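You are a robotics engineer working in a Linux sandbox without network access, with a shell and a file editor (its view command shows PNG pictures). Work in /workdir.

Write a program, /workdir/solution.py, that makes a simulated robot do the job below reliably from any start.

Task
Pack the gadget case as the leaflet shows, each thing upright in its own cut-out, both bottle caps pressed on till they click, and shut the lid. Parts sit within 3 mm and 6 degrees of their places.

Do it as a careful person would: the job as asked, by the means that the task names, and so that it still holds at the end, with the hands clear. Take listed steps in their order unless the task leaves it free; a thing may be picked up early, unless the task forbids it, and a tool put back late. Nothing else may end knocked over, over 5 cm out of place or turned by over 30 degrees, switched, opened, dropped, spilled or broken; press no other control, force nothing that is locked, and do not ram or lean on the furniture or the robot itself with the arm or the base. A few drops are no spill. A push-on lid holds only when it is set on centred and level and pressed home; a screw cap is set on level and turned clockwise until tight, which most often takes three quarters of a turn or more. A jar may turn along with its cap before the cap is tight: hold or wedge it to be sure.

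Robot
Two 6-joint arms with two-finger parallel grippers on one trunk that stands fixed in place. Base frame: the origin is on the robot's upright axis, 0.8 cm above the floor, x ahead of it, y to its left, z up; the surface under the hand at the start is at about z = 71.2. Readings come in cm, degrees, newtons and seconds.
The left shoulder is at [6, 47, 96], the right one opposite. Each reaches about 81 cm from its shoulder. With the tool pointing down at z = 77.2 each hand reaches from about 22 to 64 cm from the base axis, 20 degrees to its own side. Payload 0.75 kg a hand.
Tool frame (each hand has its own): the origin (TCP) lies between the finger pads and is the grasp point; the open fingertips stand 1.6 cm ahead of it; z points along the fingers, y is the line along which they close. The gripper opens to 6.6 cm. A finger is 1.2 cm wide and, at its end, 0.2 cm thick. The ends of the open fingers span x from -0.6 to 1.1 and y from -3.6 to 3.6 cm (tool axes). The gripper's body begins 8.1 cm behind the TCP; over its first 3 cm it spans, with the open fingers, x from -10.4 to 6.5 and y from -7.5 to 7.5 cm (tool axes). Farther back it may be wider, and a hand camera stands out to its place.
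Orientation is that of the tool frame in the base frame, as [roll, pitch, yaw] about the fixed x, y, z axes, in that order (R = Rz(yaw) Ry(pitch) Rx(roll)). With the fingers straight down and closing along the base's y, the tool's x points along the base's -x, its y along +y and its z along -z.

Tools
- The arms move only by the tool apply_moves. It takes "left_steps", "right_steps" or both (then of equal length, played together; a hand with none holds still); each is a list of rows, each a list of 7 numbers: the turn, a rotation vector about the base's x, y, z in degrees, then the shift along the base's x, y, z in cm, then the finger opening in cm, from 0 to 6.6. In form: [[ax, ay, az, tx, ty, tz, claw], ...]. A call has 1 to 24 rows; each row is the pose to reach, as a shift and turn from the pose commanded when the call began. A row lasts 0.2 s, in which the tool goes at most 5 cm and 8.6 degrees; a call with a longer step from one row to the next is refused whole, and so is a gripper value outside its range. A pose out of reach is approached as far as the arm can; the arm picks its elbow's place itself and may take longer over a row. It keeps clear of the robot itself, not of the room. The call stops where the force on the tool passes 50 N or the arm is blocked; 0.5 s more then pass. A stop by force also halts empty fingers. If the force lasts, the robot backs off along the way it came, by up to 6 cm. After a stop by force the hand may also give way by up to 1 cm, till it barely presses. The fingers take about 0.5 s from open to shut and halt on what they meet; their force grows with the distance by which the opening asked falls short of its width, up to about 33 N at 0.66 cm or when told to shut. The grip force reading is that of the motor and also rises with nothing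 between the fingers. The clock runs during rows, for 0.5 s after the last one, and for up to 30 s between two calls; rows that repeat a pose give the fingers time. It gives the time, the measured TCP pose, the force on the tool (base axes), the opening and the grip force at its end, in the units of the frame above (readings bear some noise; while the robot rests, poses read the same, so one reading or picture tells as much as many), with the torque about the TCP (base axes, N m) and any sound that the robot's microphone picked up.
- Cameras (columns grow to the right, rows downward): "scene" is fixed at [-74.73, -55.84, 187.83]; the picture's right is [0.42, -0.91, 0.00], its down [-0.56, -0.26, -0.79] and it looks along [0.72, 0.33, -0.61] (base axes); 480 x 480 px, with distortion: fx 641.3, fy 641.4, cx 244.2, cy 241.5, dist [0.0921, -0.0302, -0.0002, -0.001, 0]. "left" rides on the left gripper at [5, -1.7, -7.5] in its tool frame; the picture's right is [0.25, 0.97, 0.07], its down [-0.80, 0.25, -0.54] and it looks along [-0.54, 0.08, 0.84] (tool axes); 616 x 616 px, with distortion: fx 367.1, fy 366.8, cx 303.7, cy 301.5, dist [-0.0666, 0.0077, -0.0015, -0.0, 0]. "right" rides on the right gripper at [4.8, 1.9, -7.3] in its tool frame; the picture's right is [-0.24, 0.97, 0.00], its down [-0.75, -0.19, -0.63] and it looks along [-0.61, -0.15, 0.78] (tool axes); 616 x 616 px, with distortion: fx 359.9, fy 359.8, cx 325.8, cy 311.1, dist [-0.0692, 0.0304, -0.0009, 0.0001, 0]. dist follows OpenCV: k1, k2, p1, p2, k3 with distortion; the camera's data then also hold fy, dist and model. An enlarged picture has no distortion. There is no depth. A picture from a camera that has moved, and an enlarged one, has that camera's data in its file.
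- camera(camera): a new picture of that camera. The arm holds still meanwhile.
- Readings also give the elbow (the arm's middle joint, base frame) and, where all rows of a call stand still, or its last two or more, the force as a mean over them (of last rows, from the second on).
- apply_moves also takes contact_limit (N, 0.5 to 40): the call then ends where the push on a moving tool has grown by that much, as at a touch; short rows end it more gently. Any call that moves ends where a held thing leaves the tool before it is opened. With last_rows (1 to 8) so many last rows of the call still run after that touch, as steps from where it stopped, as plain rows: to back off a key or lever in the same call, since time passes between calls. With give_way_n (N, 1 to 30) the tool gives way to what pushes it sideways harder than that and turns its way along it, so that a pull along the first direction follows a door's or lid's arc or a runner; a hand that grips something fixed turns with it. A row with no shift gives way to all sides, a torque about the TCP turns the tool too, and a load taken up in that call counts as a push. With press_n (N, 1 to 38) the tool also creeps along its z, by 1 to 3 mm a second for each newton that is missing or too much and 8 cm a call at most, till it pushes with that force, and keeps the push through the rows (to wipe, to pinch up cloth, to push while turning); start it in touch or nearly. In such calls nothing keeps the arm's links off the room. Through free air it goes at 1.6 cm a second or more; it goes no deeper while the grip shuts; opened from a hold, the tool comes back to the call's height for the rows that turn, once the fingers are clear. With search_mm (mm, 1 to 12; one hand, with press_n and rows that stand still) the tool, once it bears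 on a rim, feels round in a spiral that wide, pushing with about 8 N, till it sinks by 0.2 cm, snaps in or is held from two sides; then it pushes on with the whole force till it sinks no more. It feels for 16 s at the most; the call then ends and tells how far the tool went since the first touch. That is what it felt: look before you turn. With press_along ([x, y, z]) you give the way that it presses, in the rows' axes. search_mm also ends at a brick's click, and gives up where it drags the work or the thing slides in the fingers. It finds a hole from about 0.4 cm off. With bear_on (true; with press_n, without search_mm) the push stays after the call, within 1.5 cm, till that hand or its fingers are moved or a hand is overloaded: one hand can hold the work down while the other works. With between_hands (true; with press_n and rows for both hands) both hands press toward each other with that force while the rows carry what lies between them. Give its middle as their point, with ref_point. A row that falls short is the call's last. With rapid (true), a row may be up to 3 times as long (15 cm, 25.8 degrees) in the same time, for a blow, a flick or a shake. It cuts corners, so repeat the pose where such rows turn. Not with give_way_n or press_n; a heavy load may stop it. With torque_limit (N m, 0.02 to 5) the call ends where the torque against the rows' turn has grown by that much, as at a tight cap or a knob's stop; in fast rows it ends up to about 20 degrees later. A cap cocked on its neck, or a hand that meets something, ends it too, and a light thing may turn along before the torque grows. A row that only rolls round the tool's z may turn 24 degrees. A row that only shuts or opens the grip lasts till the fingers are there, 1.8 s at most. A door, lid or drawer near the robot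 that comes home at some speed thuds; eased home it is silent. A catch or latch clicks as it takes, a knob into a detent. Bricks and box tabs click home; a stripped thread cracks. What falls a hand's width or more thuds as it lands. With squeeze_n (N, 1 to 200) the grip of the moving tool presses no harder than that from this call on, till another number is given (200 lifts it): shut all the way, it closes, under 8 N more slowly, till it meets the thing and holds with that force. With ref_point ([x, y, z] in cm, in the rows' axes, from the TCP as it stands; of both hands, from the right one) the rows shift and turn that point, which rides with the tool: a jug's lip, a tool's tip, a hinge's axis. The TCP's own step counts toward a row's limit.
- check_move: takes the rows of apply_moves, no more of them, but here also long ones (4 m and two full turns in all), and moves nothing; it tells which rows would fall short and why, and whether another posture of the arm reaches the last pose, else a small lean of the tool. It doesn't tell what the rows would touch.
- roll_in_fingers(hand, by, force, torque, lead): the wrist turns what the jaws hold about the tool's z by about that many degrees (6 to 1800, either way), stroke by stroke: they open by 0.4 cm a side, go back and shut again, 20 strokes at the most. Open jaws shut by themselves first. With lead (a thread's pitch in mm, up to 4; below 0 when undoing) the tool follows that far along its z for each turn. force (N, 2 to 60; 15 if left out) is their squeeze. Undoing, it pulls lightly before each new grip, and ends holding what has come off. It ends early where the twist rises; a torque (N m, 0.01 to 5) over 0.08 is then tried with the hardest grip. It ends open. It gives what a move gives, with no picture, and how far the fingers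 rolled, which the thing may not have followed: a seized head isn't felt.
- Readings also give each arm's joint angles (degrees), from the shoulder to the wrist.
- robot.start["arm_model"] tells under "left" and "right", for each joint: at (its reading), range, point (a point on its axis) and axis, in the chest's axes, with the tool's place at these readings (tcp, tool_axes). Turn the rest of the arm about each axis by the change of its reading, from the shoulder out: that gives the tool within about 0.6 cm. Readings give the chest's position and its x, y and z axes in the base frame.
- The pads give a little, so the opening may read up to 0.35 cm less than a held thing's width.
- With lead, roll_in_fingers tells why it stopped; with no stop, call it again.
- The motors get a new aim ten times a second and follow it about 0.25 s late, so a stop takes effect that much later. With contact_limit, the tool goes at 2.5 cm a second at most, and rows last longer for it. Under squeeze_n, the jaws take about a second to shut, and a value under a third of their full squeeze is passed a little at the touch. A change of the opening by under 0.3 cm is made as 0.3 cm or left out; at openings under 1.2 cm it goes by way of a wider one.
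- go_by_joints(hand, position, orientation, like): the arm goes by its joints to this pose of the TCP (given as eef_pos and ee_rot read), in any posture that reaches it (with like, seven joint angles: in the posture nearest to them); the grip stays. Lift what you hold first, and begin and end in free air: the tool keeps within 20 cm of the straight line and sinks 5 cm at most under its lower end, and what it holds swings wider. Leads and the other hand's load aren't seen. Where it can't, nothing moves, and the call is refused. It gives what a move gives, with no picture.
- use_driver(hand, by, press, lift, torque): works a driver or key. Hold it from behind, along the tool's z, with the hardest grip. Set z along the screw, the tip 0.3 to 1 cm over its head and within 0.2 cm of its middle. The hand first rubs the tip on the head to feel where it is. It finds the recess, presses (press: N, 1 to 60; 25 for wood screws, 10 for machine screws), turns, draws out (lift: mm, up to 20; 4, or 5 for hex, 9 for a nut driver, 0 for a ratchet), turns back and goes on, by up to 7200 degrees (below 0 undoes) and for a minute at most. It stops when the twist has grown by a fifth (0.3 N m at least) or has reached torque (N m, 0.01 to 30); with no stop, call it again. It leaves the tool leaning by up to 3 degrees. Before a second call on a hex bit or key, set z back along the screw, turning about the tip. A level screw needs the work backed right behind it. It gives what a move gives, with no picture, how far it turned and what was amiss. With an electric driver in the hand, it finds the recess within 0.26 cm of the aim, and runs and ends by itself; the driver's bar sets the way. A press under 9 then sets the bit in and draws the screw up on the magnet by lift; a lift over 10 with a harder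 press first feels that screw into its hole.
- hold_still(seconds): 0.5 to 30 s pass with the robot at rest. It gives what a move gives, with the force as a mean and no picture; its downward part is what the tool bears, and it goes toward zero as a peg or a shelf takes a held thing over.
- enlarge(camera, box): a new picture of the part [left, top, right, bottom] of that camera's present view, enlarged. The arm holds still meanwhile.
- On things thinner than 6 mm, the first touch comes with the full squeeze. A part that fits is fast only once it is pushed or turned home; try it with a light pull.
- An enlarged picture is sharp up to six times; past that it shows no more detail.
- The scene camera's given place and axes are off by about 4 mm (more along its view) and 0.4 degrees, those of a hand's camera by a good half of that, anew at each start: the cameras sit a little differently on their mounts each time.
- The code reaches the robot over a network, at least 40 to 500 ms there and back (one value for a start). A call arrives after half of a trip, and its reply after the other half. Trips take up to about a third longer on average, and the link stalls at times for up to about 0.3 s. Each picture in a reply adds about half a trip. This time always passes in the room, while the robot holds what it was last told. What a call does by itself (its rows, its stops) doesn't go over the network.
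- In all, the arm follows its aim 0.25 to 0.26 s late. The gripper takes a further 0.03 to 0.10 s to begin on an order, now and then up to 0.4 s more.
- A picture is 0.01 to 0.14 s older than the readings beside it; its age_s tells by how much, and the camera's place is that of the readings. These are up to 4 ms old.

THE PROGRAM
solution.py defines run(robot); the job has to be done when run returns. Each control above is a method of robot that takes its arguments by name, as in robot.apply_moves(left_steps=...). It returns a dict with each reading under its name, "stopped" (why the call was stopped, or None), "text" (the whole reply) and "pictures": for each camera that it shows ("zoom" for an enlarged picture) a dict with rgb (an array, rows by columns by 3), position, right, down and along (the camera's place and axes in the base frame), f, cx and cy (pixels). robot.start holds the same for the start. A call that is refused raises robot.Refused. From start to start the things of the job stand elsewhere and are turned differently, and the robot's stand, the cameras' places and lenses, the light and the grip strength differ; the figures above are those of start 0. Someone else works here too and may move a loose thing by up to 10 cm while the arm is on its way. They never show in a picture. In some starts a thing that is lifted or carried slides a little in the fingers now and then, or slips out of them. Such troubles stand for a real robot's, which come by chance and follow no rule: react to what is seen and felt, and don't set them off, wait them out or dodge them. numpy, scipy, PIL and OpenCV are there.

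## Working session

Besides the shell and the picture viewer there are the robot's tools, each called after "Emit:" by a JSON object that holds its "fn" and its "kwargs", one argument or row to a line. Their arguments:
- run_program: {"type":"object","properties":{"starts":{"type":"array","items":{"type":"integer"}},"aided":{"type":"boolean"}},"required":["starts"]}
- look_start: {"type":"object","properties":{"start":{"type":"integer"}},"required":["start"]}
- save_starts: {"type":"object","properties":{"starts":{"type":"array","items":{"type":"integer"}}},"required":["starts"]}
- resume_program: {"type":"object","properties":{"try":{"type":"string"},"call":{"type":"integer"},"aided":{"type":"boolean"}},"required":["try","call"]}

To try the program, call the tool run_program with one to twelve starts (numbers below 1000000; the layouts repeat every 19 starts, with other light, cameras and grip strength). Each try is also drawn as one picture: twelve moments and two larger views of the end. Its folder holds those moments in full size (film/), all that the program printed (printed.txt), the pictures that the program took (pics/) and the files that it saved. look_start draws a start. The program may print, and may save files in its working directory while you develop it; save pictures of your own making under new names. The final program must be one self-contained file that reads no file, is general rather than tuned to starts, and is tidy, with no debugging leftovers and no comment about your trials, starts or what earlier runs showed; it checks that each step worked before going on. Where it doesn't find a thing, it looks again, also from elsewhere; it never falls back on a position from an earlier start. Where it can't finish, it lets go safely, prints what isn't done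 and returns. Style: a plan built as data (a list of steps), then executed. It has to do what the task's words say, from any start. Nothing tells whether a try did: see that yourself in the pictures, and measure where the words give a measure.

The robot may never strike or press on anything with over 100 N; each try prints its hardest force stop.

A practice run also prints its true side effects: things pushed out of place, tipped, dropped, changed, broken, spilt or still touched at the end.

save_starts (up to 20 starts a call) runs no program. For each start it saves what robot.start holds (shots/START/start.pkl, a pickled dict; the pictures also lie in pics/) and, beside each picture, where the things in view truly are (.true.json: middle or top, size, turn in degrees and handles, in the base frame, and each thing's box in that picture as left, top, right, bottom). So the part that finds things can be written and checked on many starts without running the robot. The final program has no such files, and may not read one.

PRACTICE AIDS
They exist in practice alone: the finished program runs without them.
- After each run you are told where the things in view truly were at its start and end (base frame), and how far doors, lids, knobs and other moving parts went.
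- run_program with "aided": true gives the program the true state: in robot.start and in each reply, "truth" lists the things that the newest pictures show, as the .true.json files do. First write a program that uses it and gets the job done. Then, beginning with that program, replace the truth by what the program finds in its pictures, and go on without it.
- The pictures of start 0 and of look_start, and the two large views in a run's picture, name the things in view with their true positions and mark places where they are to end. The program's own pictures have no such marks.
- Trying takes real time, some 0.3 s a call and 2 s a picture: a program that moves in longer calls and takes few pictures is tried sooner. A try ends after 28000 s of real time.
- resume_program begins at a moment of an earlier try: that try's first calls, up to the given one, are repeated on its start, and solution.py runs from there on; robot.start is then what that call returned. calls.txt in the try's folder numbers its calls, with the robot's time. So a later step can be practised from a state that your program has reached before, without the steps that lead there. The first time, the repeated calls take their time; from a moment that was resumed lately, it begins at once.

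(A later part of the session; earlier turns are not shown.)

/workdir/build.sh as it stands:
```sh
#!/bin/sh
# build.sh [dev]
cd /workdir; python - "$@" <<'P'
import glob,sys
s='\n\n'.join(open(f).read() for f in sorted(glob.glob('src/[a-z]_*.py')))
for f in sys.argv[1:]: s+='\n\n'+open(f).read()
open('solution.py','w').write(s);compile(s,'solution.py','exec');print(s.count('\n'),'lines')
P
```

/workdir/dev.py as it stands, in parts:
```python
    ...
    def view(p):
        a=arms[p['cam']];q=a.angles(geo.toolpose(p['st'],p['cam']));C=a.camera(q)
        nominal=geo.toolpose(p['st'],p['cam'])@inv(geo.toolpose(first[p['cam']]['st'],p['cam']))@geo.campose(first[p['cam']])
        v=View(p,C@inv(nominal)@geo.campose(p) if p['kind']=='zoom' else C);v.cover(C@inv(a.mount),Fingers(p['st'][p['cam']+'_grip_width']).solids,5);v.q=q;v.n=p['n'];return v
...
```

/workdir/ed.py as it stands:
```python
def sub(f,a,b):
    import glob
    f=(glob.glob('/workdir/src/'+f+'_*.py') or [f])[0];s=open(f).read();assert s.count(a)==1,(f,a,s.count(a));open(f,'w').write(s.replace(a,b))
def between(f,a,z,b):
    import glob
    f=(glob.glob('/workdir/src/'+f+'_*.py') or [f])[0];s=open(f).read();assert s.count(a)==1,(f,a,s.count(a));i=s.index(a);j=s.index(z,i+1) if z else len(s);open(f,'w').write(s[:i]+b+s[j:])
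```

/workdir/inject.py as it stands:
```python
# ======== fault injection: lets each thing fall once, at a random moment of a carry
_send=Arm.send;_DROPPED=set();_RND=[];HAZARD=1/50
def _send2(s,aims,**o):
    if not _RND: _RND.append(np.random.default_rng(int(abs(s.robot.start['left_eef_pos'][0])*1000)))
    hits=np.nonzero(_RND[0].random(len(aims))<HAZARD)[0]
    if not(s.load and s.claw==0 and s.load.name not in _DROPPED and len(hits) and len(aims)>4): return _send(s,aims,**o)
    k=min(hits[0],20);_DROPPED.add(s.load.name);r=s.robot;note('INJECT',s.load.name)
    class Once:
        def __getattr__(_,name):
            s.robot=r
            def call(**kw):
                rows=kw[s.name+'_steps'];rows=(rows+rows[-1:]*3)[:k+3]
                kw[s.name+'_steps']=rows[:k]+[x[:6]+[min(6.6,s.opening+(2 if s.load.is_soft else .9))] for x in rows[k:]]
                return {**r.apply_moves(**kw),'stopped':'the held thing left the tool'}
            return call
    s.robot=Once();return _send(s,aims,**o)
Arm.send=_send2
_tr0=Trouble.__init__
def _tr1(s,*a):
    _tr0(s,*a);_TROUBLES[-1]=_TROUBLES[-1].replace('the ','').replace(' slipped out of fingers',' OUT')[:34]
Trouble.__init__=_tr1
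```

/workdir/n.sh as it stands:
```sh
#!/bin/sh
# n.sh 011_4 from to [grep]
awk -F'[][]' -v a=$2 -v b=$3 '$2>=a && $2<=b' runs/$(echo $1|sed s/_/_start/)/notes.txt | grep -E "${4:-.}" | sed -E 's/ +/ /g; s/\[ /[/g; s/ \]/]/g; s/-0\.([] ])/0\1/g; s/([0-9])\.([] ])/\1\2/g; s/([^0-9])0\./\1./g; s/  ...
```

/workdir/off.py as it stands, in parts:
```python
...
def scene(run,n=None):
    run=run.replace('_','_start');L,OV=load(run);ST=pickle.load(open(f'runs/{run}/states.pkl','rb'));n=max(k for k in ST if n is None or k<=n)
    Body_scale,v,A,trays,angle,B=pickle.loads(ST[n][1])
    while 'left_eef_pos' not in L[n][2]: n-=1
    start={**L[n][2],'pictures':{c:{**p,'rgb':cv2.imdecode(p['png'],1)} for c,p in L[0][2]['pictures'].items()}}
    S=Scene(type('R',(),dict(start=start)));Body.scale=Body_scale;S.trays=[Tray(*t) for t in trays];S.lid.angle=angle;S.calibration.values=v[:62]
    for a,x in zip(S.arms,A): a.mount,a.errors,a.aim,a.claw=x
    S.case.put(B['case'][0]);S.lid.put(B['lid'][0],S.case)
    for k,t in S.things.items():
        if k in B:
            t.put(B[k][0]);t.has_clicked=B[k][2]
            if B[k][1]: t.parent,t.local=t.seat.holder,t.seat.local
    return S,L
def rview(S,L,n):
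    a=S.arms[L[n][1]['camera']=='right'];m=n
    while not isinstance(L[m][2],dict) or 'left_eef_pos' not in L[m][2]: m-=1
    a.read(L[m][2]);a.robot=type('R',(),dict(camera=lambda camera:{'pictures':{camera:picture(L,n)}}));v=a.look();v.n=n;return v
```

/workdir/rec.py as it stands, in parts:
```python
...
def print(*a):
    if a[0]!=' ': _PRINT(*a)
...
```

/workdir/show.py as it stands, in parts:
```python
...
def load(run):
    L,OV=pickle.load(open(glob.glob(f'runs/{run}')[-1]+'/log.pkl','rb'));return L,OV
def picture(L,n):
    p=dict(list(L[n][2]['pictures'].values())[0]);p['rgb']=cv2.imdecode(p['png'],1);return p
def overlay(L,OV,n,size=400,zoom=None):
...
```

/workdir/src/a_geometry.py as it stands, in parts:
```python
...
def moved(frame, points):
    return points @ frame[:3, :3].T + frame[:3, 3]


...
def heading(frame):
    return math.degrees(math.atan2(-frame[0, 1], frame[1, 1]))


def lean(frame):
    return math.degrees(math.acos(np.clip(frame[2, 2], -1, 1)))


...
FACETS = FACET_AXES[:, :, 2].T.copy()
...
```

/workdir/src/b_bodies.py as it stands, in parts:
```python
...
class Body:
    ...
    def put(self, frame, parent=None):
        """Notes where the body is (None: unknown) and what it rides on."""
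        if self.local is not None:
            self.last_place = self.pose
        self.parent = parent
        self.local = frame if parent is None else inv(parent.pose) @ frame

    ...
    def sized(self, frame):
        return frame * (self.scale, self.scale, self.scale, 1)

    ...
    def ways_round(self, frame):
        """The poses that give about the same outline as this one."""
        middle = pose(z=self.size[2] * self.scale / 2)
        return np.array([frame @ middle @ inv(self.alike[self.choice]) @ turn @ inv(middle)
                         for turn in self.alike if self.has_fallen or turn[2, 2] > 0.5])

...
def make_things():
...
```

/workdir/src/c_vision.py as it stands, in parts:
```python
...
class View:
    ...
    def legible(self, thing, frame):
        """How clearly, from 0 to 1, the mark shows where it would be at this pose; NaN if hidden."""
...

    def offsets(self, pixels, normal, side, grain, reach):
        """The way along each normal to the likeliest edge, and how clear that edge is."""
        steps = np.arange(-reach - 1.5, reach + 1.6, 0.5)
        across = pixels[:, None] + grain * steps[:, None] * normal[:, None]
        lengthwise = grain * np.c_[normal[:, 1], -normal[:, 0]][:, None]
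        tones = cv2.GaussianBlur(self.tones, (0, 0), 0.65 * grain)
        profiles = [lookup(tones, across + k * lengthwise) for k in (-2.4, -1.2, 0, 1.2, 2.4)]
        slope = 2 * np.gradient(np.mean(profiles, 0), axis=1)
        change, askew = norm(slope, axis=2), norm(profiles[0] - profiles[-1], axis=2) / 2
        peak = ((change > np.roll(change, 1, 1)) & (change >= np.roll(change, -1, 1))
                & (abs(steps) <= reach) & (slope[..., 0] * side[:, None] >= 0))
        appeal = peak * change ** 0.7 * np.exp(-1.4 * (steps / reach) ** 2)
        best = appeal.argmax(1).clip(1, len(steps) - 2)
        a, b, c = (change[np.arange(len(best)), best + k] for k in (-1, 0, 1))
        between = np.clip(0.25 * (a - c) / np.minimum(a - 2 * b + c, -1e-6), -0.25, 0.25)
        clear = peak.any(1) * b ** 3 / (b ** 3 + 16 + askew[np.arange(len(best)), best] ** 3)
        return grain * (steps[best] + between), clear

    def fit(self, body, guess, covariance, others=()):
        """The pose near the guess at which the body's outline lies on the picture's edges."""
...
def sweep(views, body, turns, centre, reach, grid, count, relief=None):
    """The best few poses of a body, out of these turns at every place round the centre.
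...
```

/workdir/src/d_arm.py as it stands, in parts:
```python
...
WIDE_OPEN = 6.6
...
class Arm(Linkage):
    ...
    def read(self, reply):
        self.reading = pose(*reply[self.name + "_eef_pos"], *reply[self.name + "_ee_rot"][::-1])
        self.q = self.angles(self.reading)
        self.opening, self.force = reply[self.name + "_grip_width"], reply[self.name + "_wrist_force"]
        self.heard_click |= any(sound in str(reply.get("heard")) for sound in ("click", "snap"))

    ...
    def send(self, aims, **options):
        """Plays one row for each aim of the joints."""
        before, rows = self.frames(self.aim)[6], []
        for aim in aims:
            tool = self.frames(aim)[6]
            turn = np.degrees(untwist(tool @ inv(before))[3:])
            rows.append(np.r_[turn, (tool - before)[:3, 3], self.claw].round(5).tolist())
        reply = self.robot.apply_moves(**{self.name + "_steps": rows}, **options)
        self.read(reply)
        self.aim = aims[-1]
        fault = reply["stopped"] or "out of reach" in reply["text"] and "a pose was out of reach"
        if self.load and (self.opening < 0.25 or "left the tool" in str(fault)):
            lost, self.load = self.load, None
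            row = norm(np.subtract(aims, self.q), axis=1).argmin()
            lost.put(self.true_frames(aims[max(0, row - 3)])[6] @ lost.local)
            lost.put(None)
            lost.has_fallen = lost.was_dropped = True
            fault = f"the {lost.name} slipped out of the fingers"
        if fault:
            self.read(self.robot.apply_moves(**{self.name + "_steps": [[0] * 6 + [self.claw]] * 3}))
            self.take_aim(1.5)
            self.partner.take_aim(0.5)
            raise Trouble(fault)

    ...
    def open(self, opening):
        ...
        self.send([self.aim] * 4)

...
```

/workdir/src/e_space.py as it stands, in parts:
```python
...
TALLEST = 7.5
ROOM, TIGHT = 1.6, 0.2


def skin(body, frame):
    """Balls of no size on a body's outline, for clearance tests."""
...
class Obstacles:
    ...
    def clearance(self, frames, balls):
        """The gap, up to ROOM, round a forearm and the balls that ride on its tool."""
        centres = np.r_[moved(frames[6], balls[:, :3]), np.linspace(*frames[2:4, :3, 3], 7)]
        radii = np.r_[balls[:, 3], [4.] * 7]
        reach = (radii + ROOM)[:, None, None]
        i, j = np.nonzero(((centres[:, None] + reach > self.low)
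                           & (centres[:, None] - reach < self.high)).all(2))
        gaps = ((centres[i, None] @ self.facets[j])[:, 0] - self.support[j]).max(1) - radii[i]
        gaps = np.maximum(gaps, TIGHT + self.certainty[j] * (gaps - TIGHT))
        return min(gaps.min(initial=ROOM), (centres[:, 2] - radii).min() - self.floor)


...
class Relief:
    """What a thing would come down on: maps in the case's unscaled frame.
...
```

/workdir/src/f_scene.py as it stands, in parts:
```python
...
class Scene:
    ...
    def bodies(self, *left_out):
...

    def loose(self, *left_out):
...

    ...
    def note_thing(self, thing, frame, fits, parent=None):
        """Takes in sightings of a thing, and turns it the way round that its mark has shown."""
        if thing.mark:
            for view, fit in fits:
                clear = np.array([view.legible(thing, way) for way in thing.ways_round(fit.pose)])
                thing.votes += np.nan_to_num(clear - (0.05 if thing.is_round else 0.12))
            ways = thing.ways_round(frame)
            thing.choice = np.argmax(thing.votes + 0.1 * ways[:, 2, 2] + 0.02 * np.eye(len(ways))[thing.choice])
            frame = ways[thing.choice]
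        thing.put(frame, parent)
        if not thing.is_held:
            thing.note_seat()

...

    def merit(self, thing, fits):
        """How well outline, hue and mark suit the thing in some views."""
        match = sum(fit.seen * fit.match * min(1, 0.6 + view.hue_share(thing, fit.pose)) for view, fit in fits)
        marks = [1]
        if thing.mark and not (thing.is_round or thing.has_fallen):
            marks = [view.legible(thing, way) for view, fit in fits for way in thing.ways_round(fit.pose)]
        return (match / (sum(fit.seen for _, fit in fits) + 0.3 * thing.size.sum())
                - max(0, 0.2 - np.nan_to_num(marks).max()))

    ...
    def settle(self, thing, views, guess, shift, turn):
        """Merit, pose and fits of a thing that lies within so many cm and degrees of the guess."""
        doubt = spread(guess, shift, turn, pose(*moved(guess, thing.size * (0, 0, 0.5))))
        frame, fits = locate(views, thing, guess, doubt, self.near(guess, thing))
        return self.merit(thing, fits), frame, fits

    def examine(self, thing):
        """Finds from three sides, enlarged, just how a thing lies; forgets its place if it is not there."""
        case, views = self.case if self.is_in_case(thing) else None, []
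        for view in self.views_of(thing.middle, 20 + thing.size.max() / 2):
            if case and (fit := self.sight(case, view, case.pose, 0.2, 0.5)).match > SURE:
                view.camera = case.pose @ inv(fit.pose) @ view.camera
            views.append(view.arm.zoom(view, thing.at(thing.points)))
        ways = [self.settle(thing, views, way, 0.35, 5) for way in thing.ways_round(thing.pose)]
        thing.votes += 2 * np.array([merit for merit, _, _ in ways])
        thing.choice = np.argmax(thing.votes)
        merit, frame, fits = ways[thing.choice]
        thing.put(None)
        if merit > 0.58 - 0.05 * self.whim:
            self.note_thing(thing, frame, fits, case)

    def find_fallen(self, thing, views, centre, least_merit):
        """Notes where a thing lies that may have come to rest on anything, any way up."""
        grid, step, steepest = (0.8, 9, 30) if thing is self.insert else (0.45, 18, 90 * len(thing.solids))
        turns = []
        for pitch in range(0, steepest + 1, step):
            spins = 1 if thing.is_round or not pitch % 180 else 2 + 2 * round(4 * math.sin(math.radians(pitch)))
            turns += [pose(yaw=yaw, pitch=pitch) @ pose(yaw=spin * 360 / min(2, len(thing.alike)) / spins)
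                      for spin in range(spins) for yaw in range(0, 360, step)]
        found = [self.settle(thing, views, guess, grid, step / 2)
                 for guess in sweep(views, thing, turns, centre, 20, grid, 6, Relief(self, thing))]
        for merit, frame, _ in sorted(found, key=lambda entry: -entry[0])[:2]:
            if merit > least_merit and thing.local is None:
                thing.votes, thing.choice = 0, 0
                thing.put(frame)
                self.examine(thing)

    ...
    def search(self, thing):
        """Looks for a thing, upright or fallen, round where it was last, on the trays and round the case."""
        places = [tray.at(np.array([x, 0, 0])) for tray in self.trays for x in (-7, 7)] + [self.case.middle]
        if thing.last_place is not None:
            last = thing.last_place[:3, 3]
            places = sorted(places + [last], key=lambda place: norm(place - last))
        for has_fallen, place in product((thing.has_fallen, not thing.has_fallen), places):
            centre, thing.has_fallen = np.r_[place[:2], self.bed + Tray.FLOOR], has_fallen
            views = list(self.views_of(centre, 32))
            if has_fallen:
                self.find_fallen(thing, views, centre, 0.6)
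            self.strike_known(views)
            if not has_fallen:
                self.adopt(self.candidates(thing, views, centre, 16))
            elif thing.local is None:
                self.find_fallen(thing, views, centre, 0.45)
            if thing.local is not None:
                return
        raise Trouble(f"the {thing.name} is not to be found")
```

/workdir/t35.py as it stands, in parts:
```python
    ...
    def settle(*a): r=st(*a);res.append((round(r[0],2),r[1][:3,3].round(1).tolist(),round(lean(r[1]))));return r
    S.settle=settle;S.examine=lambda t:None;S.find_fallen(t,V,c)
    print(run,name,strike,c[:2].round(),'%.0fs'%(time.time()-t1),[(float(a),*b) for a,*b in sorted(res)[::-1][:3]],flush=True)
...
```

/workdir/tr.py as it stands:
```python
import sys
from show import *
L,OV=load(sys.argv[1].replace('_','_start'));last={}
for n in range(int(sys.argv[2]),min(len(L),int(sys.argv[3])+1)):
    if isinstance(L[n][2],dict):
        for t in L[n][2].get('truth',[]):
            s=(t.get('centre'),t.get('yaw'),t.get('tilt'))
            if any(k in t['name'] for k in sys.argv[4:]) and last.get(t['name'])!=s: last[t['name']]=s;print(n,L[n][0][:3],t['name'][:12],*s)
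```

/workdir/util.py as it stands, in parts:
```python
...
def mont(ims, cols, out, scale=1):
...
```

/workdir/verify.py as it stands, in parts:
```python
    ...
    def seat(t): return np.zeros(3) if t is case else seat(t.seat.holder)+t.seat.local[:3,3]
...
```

```bash
cd /workdir
python - <<'E'
from ed import *
sub('e','''ROOM, TIGHT = 1.6, 0.2
''','''ROOM, TIGHT = 1.6, 0.2
# How far ahead and how high the shelf on the robot's trunk reaches.
SHELF = (16, 84.5)
''')
sub('e','''        return min(gaps.min(initial=ROOM), (centres[:, 2] - radii).min() - self.floor)
''','''        over = np.minimum(centres[:, 2] - self.floor, (centres[:, ::2] - SHELF).max(1))
        return min(gaps.min(initial=ROOM), (over - radii).min())
''')
sub('d','''            lost, self.load = self.load, None
''','''            lost, self.load, self.claw = self.load, None, min(WIDE_OPEN, self.opening + 0.5)
''')
sub('c','''    def offsets(self''','''    def vote(self, thing, frame):
        """How much the thing's mark speaks for this pose, or against it."""
        return np.nan_to_num(self.legible(thing, frame) - (0.05 if thing.is_round else 0.12)) if thing.mark else 0.

    def offsets(self''')
sub('f','''                clear = np.array([view.legible(thing, way) for way in thing.ways_round(fit.pose)])
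                thing.votes += np.nan_to_num(clear - (0.05 if thing.is_round else 0.12))
''','''                thing.votes += np.array([view.vote(thing, way) for way in thing.ways_round(fit.pose)])
''')
sub('f','''        thing.votes += 2 * np.array([merit for merit, _, _ in ways])
''','''        thing.votes += np.array([2 * merit + sum(view.vote(thing, fit.pose) for view, fit in fits)
                                 for merit, _, fits in ways])
''')
sub('f','''        if merit > 0.58 - 0.05 * self.whim:
''','''        if merit > 0.58 - 0.05 * self.whim and not self.is_taken(thing, frame):
''')
sub('f','''    def merit(self''','''    def is_taken(self, thing, frame):
        """Whether the middle of a thing at this pose would lie inside another loose one."""
        middle = moved(thing.sized(frame), thing.size * (0, 0, 0.5))
        return any((moved(inv(other.sized(other.pose)), middle) @ FACETS < other.solids[0].support - 0.1).all()
                   for other in self.loose(thing))

    def merit(self''')
sub('f','''                 for guess in sweep(views, thing, turns, centre, 20, grid, 6, Relief(self, thing))]
''','''                 for guess in sweep(views, thing, turns, centre, 20, grid, 6, Relief(self, thing))]
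        found += [self.settle(thing, views, other.seat.pose, 0.2, 3) for body in self.bodies() for other in body.contents
                  if not other.is_packed and (other.size >= thing.size)[:2].all()]
''')
E
cat > t38.py <<'E'
# offline examine: t38.py RUN name call(of EXAMINE)
from off import *
import time
for arg in sys.argv[1:]:
    run,name,n=arg.split(':');n=int(n);S,L=scene(run,n);_,OV=load(run.replace('_','_start'));t=[x for k,x in S.things.items() if k.startswith(name)][0]
    ns=[m for m in range(n+1,len(L)) if L[m][0]=='camera' and L[m+1][0]=='enlarge'][:3]
    F=[f for f in OV[ns[0]+1] if f[0]==t.name][0];t.has_fallen=t.was_dropped=True;t.put(F[4])
    def views(*a):
        for m in ns:
            v=rview(S,L,m);v.arm.robot.enlarge=lambda **k:{'pictures':{'zoom':picture(L,m+1)}};yield v
    S.views_of=views;S.examine(t)
    print(arg,t.local is not None and (t.middle.round(1),round(lean(t.pose)),round(heading(t.pose))),t.votes.round(2))
E
python t38.py 028_49:mouse:87 028_50:lip:705 028_50:ada:508 028_50:mist:422 028_50:flash:590
sed -i 's/S.find_fallen(t,V,c)/S.find_fallen(t,V,c,.45)/' t35.py; python t35.py 028_51:flash:447
```

```text
028_49:mouse:87 (array([46.5,  1.1, 74.9]), 2, 10) [3.76 0.75 1.43 1.43]
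028_50:lip:705 False [1.33 1.28]
028_50:ada:508 (array([ 56.5, -10.9,  78.8]), 90, -88) [1.56 1.56 1.55 1.55 1.5  1.45 1.76 1.45]
028_50:mist:422 (array([ 34. , -24.5,  74.9]), 89, -132) [1.5  1.5  1.45 1.45]
028_50:flash:590 (array([40.6, 24.7, 74.2]), 88, -172) [2.5  0.98]
028_51 flash 1 [53. -6.] 4s [(0.45, [52.6, -5.2, 71.8], 1), (0.37, [63.0, 2.1, 95.9], 90), (0.37, [62.9, 2.2, 95.9], 91)]
028_51 flash 0 [53. -6.] 4s [(0.46, [52.6, -5.1, 78.8], 177), (0.46, [52.6, -5.3, 72.0], 1), (0.45, [63.3, 2.0, 96.3], 87)]
```

```bash
cd /workdir && python - <<'E'
from ed import *
sub('f','''        thing.votes += np.array([2 * merit + sum(view.vote(thing, fit.pose) for view, fit in fits)
                                 for merit, _, fits in ways])
''','''        thing.votes += 2 * np.array([merit for merit, _, _ in ways])
''')
sub('f','''        return self.merit(thing, fits), frame, fits
''','''        mark = np.mean([view.vote(thing, fit.pose) for view, fit in fits])
        return self.merit(thing, fits) + 0.7 * max(0, mark), frame, fits
''')
sub('f','self.find_fallen(thing, views, centre, 0.45)','self.find_fallen(thing, views, centre, 0.45 - 0.1 * self.whim)')
E
python t38.py 028_49:mouse:87 028_50:lip:705 028_50:lip:646 028_50:lip:657 028_50:ada:508 028_50:mist:422 028_50:flash:590; python t35.py 028_51:flash:447 028_49:mouse:81 028_48:flash:517 028_48:flash:620 028_50:lip:638; ./n.sh 027_45 0 300 'SEARCH'|head -2
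```

```text
028_49:mouse:87 (array([46.5,  1.1, 74.9]), 2, 10) [3.14 1.09 1.43 1.43]
028_50:lip:705 False [1.46 1.42]
028_50:lip:646 False [0.55 0.59]
028_50:lip:657 False [0.79 0.84]
028_50:ada:508 (array([ 56.5, -10.9,  78.8]), 90, -89) [1.56 1.56 1.55 1.55 1.64 1.57 1.77 1.57]
028_50:mist:422 (array([ 34. , -24.5,  74.9]), 89, -132) [1.5  1.5  1.45 1.45]
028_50:flash:590 (array([40.6, 24.7, 74.2]), 88, -172) [2.22 0.98]
028_51 flash 1 [53. -6.] 4s [(0.69, [52.6, -5.2, 71.8], 1), (0.37, [63.0, 2.1, 95.9], 90), (0.37, [62.9, 2.2, 95.9], 91)]
028_51 flash 0 [53. -6.] 4s [(0.89, [52.6, -5.3, 72.0], 1), (0.87, [52.6, -5.3, 71.9], 1), (0.46, [52.6, -5.1, 78.8], 177)]
028_49 mouse 1 [48.  2.] 14s [(0.52, [46.6, 1.3, 73.8], 2), (0.46, [41.1, -9.5, 75.2], 58), (0.46, [40.1, -7.8, 76.8], 63)]
028_49 mouse 0 [48.  2.] 14s [(1.24, [46.6, 0.9, 73.4], 0), (0.84, [46.6, 0.9, 73.4], 1), (0.73, [46.7, 0.5, 73.9], 37)]
028_48 flash 1 [42. -0.] 5s [(0.45, [61.2, 11.4, 77.1], 132), (0.39, [59.4, 10.5, 76.4], 110), (0.31, [60.2, 10.1, 78.8], 133)]
028_48 flash 0 [42. -0.] 5s [(0.47, [61.2, 11.0, 77.4], 132), (0.46, [51.0, 13.9, 74.7], 49), (0.4, [50.5, 9.7, 78.3], 130)]
028_48 flash 1 [84. -0.] 3s [(0.36, [92.6, -20.2, 75.8], 121), (0.33, [97.8, -17.5, 76.8], 145), (0.33, [97.0, -16.6, 74.0], 77)]
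028_48 flash 0 [84. -0.] 3s [(0.36, [92.6, -20.2, 75.8], 121), (0.33, [97.8, -17.5, 76.8], 145), (0.33, [97.0, -16.6, 74.0], 77)]
028_50 lip 1 [54.  3.] 4s [(0.52, [65.2, 15.4, 74.0], 89), (0.49, [69.6, 20.0, 73.3], 21), (0.49, [65.0, 23.1, 74.6], 89)]
028_50 lip 0 [54.  3.] 4s [(0.6, [60.4, -2.7, 78.2], 90), (0.59, [60.3, 4.3, 78.2], 90), (0.51, [65.3, 15.5, 73.9], 89)]
[102] SEARCH battery bank
[185] SEARCH battery bank
```

```bash
cd /workdir && python - <<'E'
s=open('inject.py').read()
s=s.replace("*1000)))\n","*1000)));_DROPPED.update(n for n in list(make_things())[:9] if _RND[0].random()<.5)\n")
open('inject.py','w').write(s)
E
./build.sh rec.py inject.py
```

```text
2303 lines
```

Emit:
{"fn": "run_program", "kwargs": {
  "starts": [52,53,54,55,57,58],
  "aided": true
}}

```text
start 52: the program ran to its end; ended at 2534 s after 902 calls; force stops 0; side effects: none; picture: runs/030_start52/film.png
truly, at the start (base frame, cm): gadget case middle [42.8, 0.6, 75.1], turned -78.0 degrees; foam insert middle [52.7, -28.9, 75.1], turned 93.0 degrees; mini battery bank middle [38.3, -20.5, 74.3], turned -45.0 degrees; folding charger middle [34.9, 23.0, 74.4], turned -67.0 degrees; fast charger middle [44.3, 38.5, 74.4], turned 81.0 degrees; travel mouse middle [53.4, 40.6, 74.5], turned -134.0 degrees; cologne bottle middle [56.5, 29.0, 76.3], turned 28.0 degrees; lip balm middle [39.9, -35.3, 76.3], turned -110.0 degrees; travel adaptor middle [40.6, -29.7, 75.6], turned -85.0 degrees; mini flashlight middle [33.4, 41.7, 76.4], turned 132.0 degrees; body mist bottle middle [43.9, 33.3, 76.1], turned 121.0 degrees; earbud case middle [55.6, 21.3, 74.3], turned -91.0 degrees; card reader middle [32.0, -28.2, 74.1], turned 132.0 degrees; cable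 reel middle [35.5, 30.2, 74.2], turned -52.0 degrees; mint tin middle [45.3, 22.2, 74.1], turned -96.0 degrees; cologne cap middle [32.2, -36.9, 74.0], turned -179.0 degrees
truly, at the end (base frame, cm): gadget case middle [42.9, 0.4, 75.1], turned -78.0 degrees; card reader middle [38.1, 3.2, 77.7], turned -78.0 degrees; pocket zip middle [34.1, -58.1, 82.9], slid to 0.0 (shut 0.0, open 31.0); near headboard cupboard flap middle [48.1, 62.3, 98.1], turned to -0.0 degrees (shut 0.0, open 90.0); mobile phone middle [45.0, -62.2, 81.5], turned -90.0 degrees; cream goods tray middle [44.5, -30.5, 73.3], turned -90.0 degrees; beige goods tray middle [45.2, 31.6, 73.3], turned -92.0 degrees; carry handle middle [30.2, -71.5, 74.5], turned to -0.0 degrees (shut 0.0, open 85.0)
truly, parts that move: pocket zip slides from 0 (shut) to 310 (open) mm: 0 at the start, 0 to 0 on the way, 0 at the end; near headboard cupboard flap turns from 0 (shut) to 90 (open) degrees: -0 at the start, -0 to -0 on the way, -0 at the end; carry handle turns from 0 (shut) to 85 (open) degrees: -0 at the start, -0 to -0 on the way, -0 at the end
107 mouse OUT | 195 fast charger OUT | 288 mist bottle OUT | 322 mist bottle has slid in finger | 359 adaptor OUT | 428 flashlight OUT | 443 no arm can take flashlight to  | 443 no arm can take flashlight to  | 443 no arm can take flashlight to  | 443 no arm can take flashlight to  | 443 no arm can take flashlight to  | 443 no arm can take flashlight to  | 443 no arm can take flashlight to  | 443 no arm can take flashlight to  | 529 gold cap OUT | 547 gold cap is not where it was | 642 earbud case OUT | 691 earbud case has slid in finger | 714 mint tin OUT | 764 mint tin has slid in fingers | 803 card reader OUT
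calls 903 pics 237 real 2442 cpu 361 mem 827

start 53: the program ran to its end; ended at 1874 s after 736 calls; force stops 0; side effects: none; picture: runs/030_start53/film.png
truly, at the start (base frame, cm): gadget case middle [47.8, 0.9, 74.2], turned -95.0 degrees; foam insert middle [49.5, -32.3, 74.1], turned 85.0 degrees; mini battery bank middle [35.0, -20.1, 73.3], turned 88.0 degrees; folding charger middle [36.7, 20.7, 73.4], turned -77.0 degrees; fast charger middle [46.6, 37.5, 73.4], turned 97.0 degrees; travel mouse middle [59.0, 38.1, 73.5], turned 6.0 degrees; cologne bottle middle [37.7, -29.7, 75.3], turned 138.0 degrees; lip balm middle [38.5, -36.4, 75.4], turned 111.0 degrees; travel adaptor middle [36.1, 42.1, 74.7], turned 37.0 degrees; mini flashlight middle [58.8, 28.6, 75.5], turned 115.0 degrees; body mist bottle middle [48.3, 29.1, 75.2], turned 1.0 degrees; earbud case middle [55.2, 19.3, 73.3], turned 13.0 degrees; card reader middle [32.0, -25.9, 73.1], turned 127.0 degrees; cable reel middle [38.3, 29.9, 73.2], turned 24.0 degrees; mint tin middle [44.1, 21.5, 73.1], turned 4.0 degrees; cologne cap middle [28.7, -41.1, 73.0], turned 168.0 degrees
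truly, at the end (base frame, cm): gadget case middle [48.1, 0.1, 74.2], turned -94.0 degrees; foam insert middle [50.3, -31.9, 74.1], turned 85.0 degrees; mini battery bank middle [44.6, 9.0, 73.5], turned -94.0 degrees; travel mouse middle [43.4, -7.8, 73.7], turned -94.0 degrees; cologne bottle middle [53.8, 9.4, 75.5], turned -81.0 degrees; lip balm middle [53.5, 4.6, 75.5], turned -111.0 degrees; travel adaptor middle [53.2, 0.0, 74.9], turned 86.0 degrees; mini flashlight middle [52.9, -4.9, 75.6], turned 160.0 degrees; body mist bottle middle [52.5, -9.9, 75.4], turned -94.0 degrees; earbud case middle [55.2, 19.3, 73.3], turned 13.0 degrees; card reader middle [32.9, -25.5, 73.1], turned 128.0 degrees; cable reel middle [38.3, 29.9, 73.2], turned 24.0 degrees; cologne cap middle [29.8, -40.6, 73.0], turned 168.0 degrees; mist cap middle [42.9, -18.9, 73.0], turned 116.0 degrees; pocket zip middle [35.5, -57.7, 81.9], slid to 0.0 (shut 0.0, open 31.0); near headboard cupboard flap middle [50.6, 62.5, 97.1], turned to -0.0 degrees (shut 0.0, open 90.0)
truly, parts that move: pocket zip slides from 0 (shut) to 310 (open) mm: 0 at the start, 0 to 0 on the way, 0 at the end; near headboard cupboard flap turns from 0 (shut) to 90 (open) degrees: -0 at the start, -0 to -0 on the way, -0 at the end
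Stopped because the blue cap stays 1.0 cm too high. Not done:
126 fast charger OUT | 188 mouse OUT | 259 mist bottle OUT | 276 no arm can take mist bottle to | 276 no arm can take mist bottle to | 276 no arm can take mist bottle to | 276 no arm can take mist bottle to | 276 no arm can take mist bottle to | 276 no arm can take mist bottle to | 280 mist bottle is not where it wa | 355 mist bottle has slid in finger | 389 adaptor is not where it was | 479 lip balm OUT | 526 blue cap OUT | 581 blue cap stays 1.0 cm too high | 589 blue cap stays 1.0 cm too high | 615 blue cap stays 1.1 cm too high | 624 blue cap stays 1.1 cm too high | 632 blue cap stays 1.0 cm too high | 657 blue cap stays 1.1 cm too high | 665 blue cap stays 1.1 cm too high | 673 blue cap
calls 737 pics 208 real 1932 cpu 280 mem 797

start 54: the program ran to its end; ended at 4168 s after 1627 calls; force stops 0; side effects: none; picture: runs/030_start54/film.png
truly, at the start (base frame, cm): gadget case middle [44.8, 5.4, 75.1], turned -85.0 degrees; foam insert middle [57.5, -22.8, 75.0], turned 98.0 degrees; mini battery bank middle [39.5, -14.6, 74.2], turned 99.0 degrees; folding charger middle [33.7, 25.6, 74.3], turned -15.0 degrees; fast charger middle [41.1, 46.0, 74.3], turned -109.0 degrees; travel mouse middle [51.1, 45.4, 74.4], turned -68.0 degrees; cologne bottle middle [44.6, -23.8, 76.2], turned -140.0 degrees; lip balm middle [48.5, -28.4, 76.2], turned 135.0 degrees; travel adaptor middle [30.1, 46.0, 75.6], turned 102.0 degrees; mini flashlight middle [53.1, 38.5, 76.3], turned 104.0 degrees; body mist bottle middle [43.1, 33.7, 76.1], turned 7.0 degrees; earbud case middle [51.9, 28.2, 74.2], turned -54.0 degrees; card reader middle [38.7, -23.5, 74.0], turned -72.0 degrees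; cable reel middle [34.0, 36.0, 74.1], turned -122.0 degrees; mint tin middle [42.0, 27.7, 74.0], turned 103.0 degrees; cologne cap middle [37.8, -34.5, 73.8], turned 53.0 degrees
truly, at the end (base frame, cm): gadget case middle [44.8, 5.2, 75.1], turned -85.0 degrees; foam insert middle [40.6, 4.9, 78.3], turned -85.0 degrees; card reader middle [40.3, 8.7, 77.7], turned -85.0 degrees; mint tin middle [41.5, -5.2, 77.7], turned -85.0 degrees; pocket zip middle [43.0, -53.5, 82.7], slid to 0.0 (shut 0.0, open 31.0); near headboard cupboard flap middle [41.3, 67.7, 98.0], turned to -0.0 degrees (shut 0.0, open 90.0); beige goods tray middle [43.0, 35.6, 73.1], turned -87.0 degrees; lens cloth middle [29.3, 79.2, 114.6], its own corners [[20.2, 85.0, 114.9], [23.5, 70.6, 114.6], [37.9, 73.7, 114.9], [34.6, 88.0, 114.6]], 100% lying open; mobile phone middle [54.3, -56.2, 81.3], turned -83.0 degrees; phone stand arm middle [45.1, 76.0, 116.3], turned to -0.0 degrees (shut 0.0, open 70.0); folding phone stand middle [45.0, 77.2, 115.3], turned -87.0 degrees; carry handle middle [40.9, -67.3, 74.3], turned to -0.0 degrees (shut 0.0, open 85.0); cream goods tray middle [48.2, -24.1, 73.1], turned -82.0 degrees
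truly, parts that move: pocket zip slides from 0 (shut) to 310 (open) mm: 0 at the start, 0 to 0 on the way, 0 at the end; near headboard cupboard flap turns from 0 (shut) to 90 (open) degrees: -0 at the start, -0 to -0 on the way, -0 at the end; phone stand arm turns from 0 (shut) to 70 (open) degrees: -0 at the start, -0 to -0 on the way, -0 at the end; carry handle turns from 0 (shut) to 85 (open) degrees: -0 at the start, -0 to -0 on the way, -0 at the end
66 battery bank is not where it wa | 86 battery bank OUT | 131 battery bank has slid in finge | 258 adaptor OUT | 294 case had to be found again | 375 cologne OUT | 404 cologne OUT | 452 cologne has slid in fingers | 522 blue cap OUT | 594 gold cap OUT | 718 gold cap is not to be found | 884 gold cap is not to be found | 1029 gold cap is not to be found | 1204 gold cap is not to be found | 1393 insert OUT | 1470 mint tin OUT | 1528 card reader OUT
calls 1628 pics 510 real 3760 cpu 703 mem 1009

start 55: the program ran to its end; ended at 888 s after 275 calls; force stops 0; side effects: none; picture: runs/030_start55/film.png
truly, at the start (base frame, cm): gadget case middle [45.8, 4.1, 73.6], turned -88.0 degrees; foam insert middle [57.9, -25.1, 73.5], turned 95.0 degrees; mini battery bank middle [41.7, -18.4, 72.8], turned -130.0 degrees; folding charger middle [33.8, 23.8, 72.9], turned 51.0 degrees; fast charger middle [35.3, 41.1, 72.9], turned 136.0 degrees; travel mouse middle [46.8, 44.3, 73.0], turned 92.0 degrees; cologne bottle middle [29.0, 39.7, 74.7], turned 134.0 degrees; lip balm middle [46.9, -30.4, 74.7], turned 55.0 degrees; travel adaptor middle [47.6, -26.2, 74.1], turned 47.0 degrees; mini flashlight middle [49.9, 34.8, 74.8], turned -13.0 degrees; body mist bottle middle [41.1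, 33.2, 74.6], turned 30.0 degrees; earbud case middle [47.8, 26.3, 72.8], turned 76.0 degrees; card reader middle [39.8, -25.8, 72.6], turned 58.0 degrees; cable reel middle [32.0, 32.2, 72.7], turned 97.0 degrees; mint tin middle [42.1, 22.5, 72.6], turned 26.0 degrees; cologne cap middle [39.5, -29.9, 72.4], turned 100.0 degrees
truly, at the end (base frame, cm): gadget case middle [48.1, 9.1, 74.2], turned -99.0 degrees; foam insert middle [57.9, -25.1, 73.5], turned 95.0 degrees; mini battery bank middle [45.5, 17.9, 73.9], turned -99.0 degrees; folding charger middle [33.1, 25.2, 72.9], turned 49.0 degrees; fast charger middle [35.0, 42.5, 72.9], turned 134.0 degrees; travel mouse middle [45.9, 18.2, 78.8], turned 169.0 degrees; cologne bottle middle [28.7, 41.2, 74.7], turned 132.0 degrees; lip balm middle [46.9, -30.4, 74.7], turned 55.0 degrees; travel adaptor middle [47.6, -26.2, 74.1], turned 47.0 degrees; mini flashlight middle [49.4, 35.8, 74.8], turned -15.0 degrees; body mist bottle middle [40.6, 34.4, 74.6], turned 28.0 degrees; earbud case middle [47.7, 43.2, 72.8], turned -45.0 degrees; card reader middle [39.8, -25.8, 72.6], turned 58.0 degrees; cable reel middle [31.5, 33.7, 72.7], turned 95.0 degrees; mint tin middle [41.9, 24.4, 72.6], turned -96.0 degrees; cologne cap middle [39.5, -29.9, 72.4], turned 100.0 degrees
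Stopped because something is in the way of the left hand. Not done:
130 mouse OUT | 157 earbud case OUT | 185 mint tin has slid in fingers | 192 mint tin OUT | 210 no arm can take mouse to its p | 210 no arm can take mouse to its p | 210 no arm can take mouse to its p | 210 no arm can take mouse to its p | 210 no arm can take mouse to its p | 210 no arm can take mouse to its p | 217 something is in way of left ha | 229 something is in way of left ha | 229 something is in way of left ha | 231 something is in way of left ha | 233 something is in way of left ha | 235 something is in way of left ha | 237 something is in way of left ha | 239 something is in way of left ha | 241 something is in way of left ha | 243 something is in way of left ha | 245 something is
calls 276 pics 75 real 1005 cpu 231 mem 570

start 57: the program ran to its end; ended at 4798 s after 1636 calls; force stops 0; side effects: none; picture: runs/030_start57/film.png
truly, at the start (base frame, cm): gadget case middle [50.7, 5.5, 73.6], turned -106.0 degrees; foam insert middle [50.4, -29.2, 73.5], turned 77.0 degrees; mini battery bank middle [36.4, -17.9, 72.7], turned 75.0 degrees; folding charger middle [48.1, 27.9, 72.8], turned 65.0 degrees; fast charger middle [57.0, 44.4, 72.8], turned -58.0 degrees; travel mouse middle [67.7, 39.4, 72.9], turned 24.0 degrees; cologne bottle middle [49.1, 45.8, 74.7], turned -40.0 degrees; lip balm middle [38.7, -32.6, 74.7], turned 17.0 degrees; travel adaptor middle [39.7, -26.0, 74.1], turned 37.0 degrees; mini flashlight middle [65.6, 31.9, 74.8], turned 80.0 degrees; body mist bottle middle [59.7, 35.6, 74.5], turned 74.0 degrees; earbud case middle [65.3, 25.8, 72.7], turned -145.0 degrees; card reader middle [30.8, -22.6, 72.5], turned -81.0 degrees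; cable reel middle [50.3, 35.8, 72.7], turned -65.0 degrees; mint tin middle [56.0, 28.4, 72.5], turned -100.0 degrees; cologne cap middle [27.8, -35.3, 72.4], turned 114.0 degrees
truly, at the end (base frame, cm): gadget case middle [50.7, 5.5, 73.6], turned -106.0 degrees; foam insert middle [51.0, -29.1, 73.5], turned 77.0 degrees; mini battery bank middle [49.2, 14.8, 72.9], turned -106.0 degrees; folding charger middle [47.6, 9.4, 73.0], turned -106.0 degrees; fast charger middle [46.2, 4.5, 73.0], turned -105.0 degrees; travel mouse middle [44.6, -1.1, 73.1], turned -105.0 degrees; cologne bottle middle [58.1, 13.4, 74.8], turned 4.0 degrees; lip balm middle [56.8, 8.9, 74.9], turned 140.0 degrees; travel adaptor middle [55.6, 4.5, 74.2], turned -105.0 degrees; mini flashlight middle [54.2, -0.1, 75.0], turned -60.0 degrees; body mist bottle middle [53.0, -4.8, 74.7], turned 74.0 degrees; earbud case middle [65.3, 25.8, 72.7], turned -145.0 degrees; card reader middle [32.1, -22.4, 72.5], turned -81.0 degrees; cable reel middle [50.3, 35.8, 72.7], turned -65.0 degrees; mint tin middle [56.1, 28.4, 72.5], turned -100.0 degrees; cologne cap middle [28.6, -35.0, 72.4], turned 114.0 degrees
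Stopped because the blue cap stays 1.0 cm too high. Not done:
127 fast charger OUT | 265 flashlight OUT | 407 flashlight is not to be found | 543 flashlight is not to be found | 690 flashlight is not to be found | 864 flashlight is not to be found | 1018 flashlight is not to be found | 1199 flashlight is not to be found | 1331 adaptor OUT | 1367 adaptor is not where it was | 1438 lip balm OUT | 1490 blue cap OUT | 1542 blue cap stays 1.1 cm too hig | 1551 blue cap stays 1.0 cm too hig | 1559 blue cap stays 1.0 cm too hig | 1567 blue cap stays 1.0 cm too hig | 1575 blue cap stays 1.0 cm too hig | 1583 blue cap stays 1.0 cm too hig | 1591 blue cap stays 1.0 cm too hig | 1599 blue cap stays 1.0 cm too hig | 1607 blue cap stays 1.0 cm too hig | 1615 blue c
calls 1637 pics 547 real 4406 cpu 960 mem 898

start 58: the program ran to its end; ended at 4562 s after 1835 calls; force stops 0; side effects: usb stick was pushed out of place; pack mist cap is still touched; picture: runs/030_start58/film.png
truly, at the start (base frame, cm): gadget case middle [42.9, 2.0, 73.7], turned -87.0 degrees; foam insert middle [54.8, -27.8, 73.7], turned 95.0 degrees; mini battery bank middle [40.4, -19.5, 72.9], turned 93.0 degrees; folding charger middle [31.7, 26.9, 73.0], turned 42.0 degrees; fast charger middle [36.6, 44.1, 73.0], turned 26.0 degrees; travel mouse middle [48.1, 41.8, 73.1], turned -9.0 degrees; cologne bottle middle [47.8, 33.2, 74.9], turned 33.0 degrees; lip balm middle [44.0, -34.1, 74.9], turned -120.0 degrees; travel adaptor middle [42.3, -28.9, 74.3], turned -24.0 degrees; mini flashlight middle [27.4, 43.7, 75.0], turned -156.0 degrees; body mist bottle middle [38.8, 34.8, 74.7], turned 131.0 degrees; earbud case middle [49.7, 27.2, 72.9], turned 144.0 degrees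; card reader middle [34.4, -25.4, 72.7], turned -137.0 degrees; cable reel middle [31.8, 34.8, 72.8], turned -119.0 degrees; mint tin middle [38.4, 28.1, 72.7], turned 140.0 degrees; cologne cap middle [35.7, -35.7, 72.6], turned 78.0 degrees
truly, at the end (base frame, cm): gadget case middle [42.7, 1.8, 73.7], turned -87.0 degrees; foam insert middle [57.0, -26.6, 73.7], turned 94.0 degrees; mini battery bank middle [38.2, 10.1, 73.1], turned -87.0 degrees; folding charger middle [38.6, 4.4, 73.2], turned -86.0 degrees; fast charger middle [38.7, -0.7, 73.2], turned -87.0 degrees; travel mouse middle [39.2, -6.5, 73.3], turned -88.0 degrees; cologne bottle middle [47.1, 11.8, 75.0], turned 72.0 degrees; lip balm middle [47.4, 6.9, 75.1], turned -21.0 degrees; travel adaptor middle [47.7, 2.4, 74.4], turned 93.0 degrees; mini flashlight middle [48.0, -2.5, 75.2], turned -114.0 degrees; body mist bottle middle [48.3, -7.4, 74.9], turned 93.0 degrees; earbud case middle [49.7, 27.2, 72.9], turned 144.0 degrees; card reader middle [36.4, -24.1, 72.7], turned -138.0 degrees; cable reel middle [31.8, 34.8, 72.8], turned -119.0 degrees; mint tin middle [38.4, 28.1, 72.7], turned 140.0 degrees; cologne cap middle [37.7, -34.3, 72.6], turned 77.0 degrees
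Stopped because the blue cap is not where it was. Not done:
77 battery bank OUT | 219 fast charger OUT | 312 adaptor stays 2.6 cm too high | 317 adaptor OUT | 368 cologne OUT | 432 case had to be found again | 456 lip balm OUT | 501 blue cap OUT | 524 something is in way of right h | 541 blue cap has slid in fingers | 568 blue cap stays 1.1 cm too high | 578 blue cap stays 1.1 cm too high | 787 blue cap is not to be found | 868 no arm can take blue cap to it | 1091 blue cap is not to be found | 1294 blue cap is not to be found | 1512 blue cap is not to be found | 1714 blue cap is not to be found | 1831 blue cap is not where it was | 1831 blue cap is not where it was
calls 1836 pics 597 real 5196 cpu 784 mem 921
```

```bash
cd /workdir
rm -f tmp/*.png; for r in "030_53 520 590" "030_57 1485 1545" "030_58 495 600" "030_54 515 1400" "030_52 525 600"; do ./n.sh $r 'PICK|PUT|EXAMINED|TROUBLE'|cut -c1-110|head -22; echo; done
```

```text
[521] PUT blue cap mist bottle [0 0 4.97] -120 depth 1.23
[526] TROUBLE the blue cap slipped out of the fingers
[543] EXAMINED (array([35.95, -30.01, 73.76]), 180, -108, False) [1.6 1.6]
[543] PICK blue cap right [35.95 -30.01 73.76] w 1.9 tool z [-.03 -.7 -.71] x [.03 .71 -.7]
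[552] PUT blue cap None [36.18 -31.8 73.43] -65 depth .3
[563] PICK blue cap right [36.34 -31.73 73.4] w 1.85 tool z [.24 -.52 -.82] x [.34 -.75 .57]
[572] PUT blue cap mist bottle [0 0 4.97] -150 depth 1.23
[581] TROUBLE the blue cap stays 1.0 cm too high
[581] PUT blue cap mist bottle [0 0 4.97] 180 depth 1.23
[589] TROUBLE the blue cap stays 1.0 cm too high
[589] PUT blue cap None [41.31 -23.22 73.4] 70 depth .3

[1490] TROUBLE the blue cap slipped out of the fingers
[1507] EXAMINED (array([53.2 , -4.64, 78.55]), 179, -13, False) [1.45 1.55]
[1507] PICK blue cap right [53.2 -4.64 78.55] w 1.83 tool z [.66 .2 -.72] x [-.69 -.2 -.69]
[1514] PUT blue cap None [42.18 -24.69 72.83] 107 depth .3
[1524] PICK blue cap right [42.02 -24.78 72.83] w 1.83 tool z [-.19 .61 -.77] x [-.22 .74 .64]
[1532] PUT blue cap mist bottle [0 0 4.97] -60 depth 1.23
[1542] TROUBLE the blue cap stays 1.1 cm too high
[1542] PUT blue cap mist bottle [0 0 4.97] -120 depth 1.23

[496] PUT blue cap mist bottle [0 0 4.97] -75 depth 1.23
[501] TROUBLE the blue cap slipped out of the fingers
[518] EXAMINED (array([45.06, -32.38, 73.39]), 180, -140, False) [1.55 1.57]
[518] PICK blue cap right [45.06 -32.38 73.39] w 1.9 tool z [-.01 -.7 -.71] x [-.06 -.71 .7]
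[524] TROUBLE something is in the way of the right hand
[524] PICK blue cap right [45.06 -32.56 73.21] w 2.2 tool z [.57 .43 -.7] x [.56 .42 .71]
[534] PUT blue cap None [38.77 -28.35 73.05] -25 depth .3
[541] TROUBLE the blue cap has slid in the fingers
[541] PUT blue cap None [42.78 -29.2 73.05] 110 depth .3
[552] PICK blue cap right [42.73 -29.73 72.79] w 1.83 tool z [.2 -.55 -.81] x [.28 -.76 .58]
[559] PUT blue cap mist bottle [0 0 4.97] 75 depth 1.23
[568] TROUBLE the blue cap stays 1.1 cm too high
[568] PUT blue cap mist bottle [0 0 4.97] -15 depth 1.23
[578] TROUBLE the blue cap stays 1.1 cm too high
[578] PUT blue cap case [-3.34 -2.33 3.95] 180 depth .0
[600] EXAMINED (array([38.52, -.84, 75.42]), 89, -177, False) [3.17 3.05]
[600] PICK blue cap right [38.52 -.84 75.42] w 1.64 tool z [.02 -.03 -1] x [-.05 1 -.04]

[517] PUT blue cap mist bottle [0 0 4.97] -75 depth 1.23
[522] TROUBLE the blue cap slipped out of the fingers
[539] EXAMINED (array([38.96, -31.43, 73.03]), 1, -58, False) [1.6 1.54]
[539] PICK blue cap right [38.96 -31.43 73.03] w 1.88 tool z [.11 .22 -.97] x [-.45 -.86 -.25]
[545] PUT blue cap mist bottle [0 0 4.97] -75 depth 1.23
[563] PICK gold cap right [38.42 -34.96 73.36] w 2.18 tool z [-.12 .12 -.98] x [.7 -.69 -.17]
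[571] PUT gold cap case [-4.8 -2.4 3] -90 depth .0
[580] PICK gold cap left [41.18 2.13 76] w 2.18 tool z [.06 -.06 -1] x [-.76 .65 -.09]
[589] PUT gold cap cologne [0 0 5.28] -90 depth 1.22
[594] TROUBLE the gold cap slipped out of the fingers
[624] EXAMINED False [.7 .45]
[634] EXAMINED False [.6 .53]
[651] EXAMINED False [.38 .27]
[661] EXAMINED False [.37 .35]
[718] TROUBLE the gold cap is not to be found
[779] EXAMINED False [.69 .58]
[789] EXAMINED False [.76 .59]
[805] EXAMINED False [.52 .4]
[815] EXAMINED False [.76 .69]
[832] EXAMINED False [.36 .33]
[842] EXAMINED False [.53 .55]
[859] EXAMINED False [.62 .53]

[529] TROUBLE the gold cap slipped out of the fingers
[545] EXAMINED (array([33.61, -34.98, 73.14]), 1, -108, False) [1.63 1.58]
[545] PICK gold cap right [33.61 -34.98 73.14] w 2.1 tool z [-.39 .42 -.82] x [.55 -.61 -.57]
[547] TROUBLE the gold cap is not where it was
[564] EXAMINED (array([33.62, -34.98, 73.16]), 0, 148, False) [1.67 1.63]
[564] PICK gold cap right [33.62 -34.98 73.16] w 2.1 tool z [.39 -.42 -.82] x [-.56 .6 -.57]
[571] PUT gold cap cologne [0 0 5.28] -120 depth 1.22
```

```bash
cd /workdir && python tr.py 030_53 520 590 "mist cap" | awk 'NR%3==1'|head -12; python tr.py 030_57 1485 1508 "mist cap"|tail -2;python tr.py 030_58 495 520 "mist cap"|tail -2; python - <<'E'
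from show import *
ims=[]
for r,a,b in (('030_start53',533,543),('030_start57',1497,1507),('030_start58',508,518),('030_start52',535,545)):
    L,OV=load(r);ims+=[overlay(L,{n:[(f[0],f[1],f[2][::4],*f[3:]) for f in OV[n]]},n,220,'cap') for n in range(a,b+1) if L[n][0]=='enlarge']
L,OV=load('030_start53');ims+=[overlay(L,{n:[(f[0],f[1],f[2][::4],*f[3:]) for f in OV[n]]},n,220,'cap') for n in range(556,580) if L[n][0]=='camera'][:6]
mont(ims,6,'tmp/a.png')
E
```

```text
504 cam mist cap [44.0, -32.8, 72.6] 85.0 0
```

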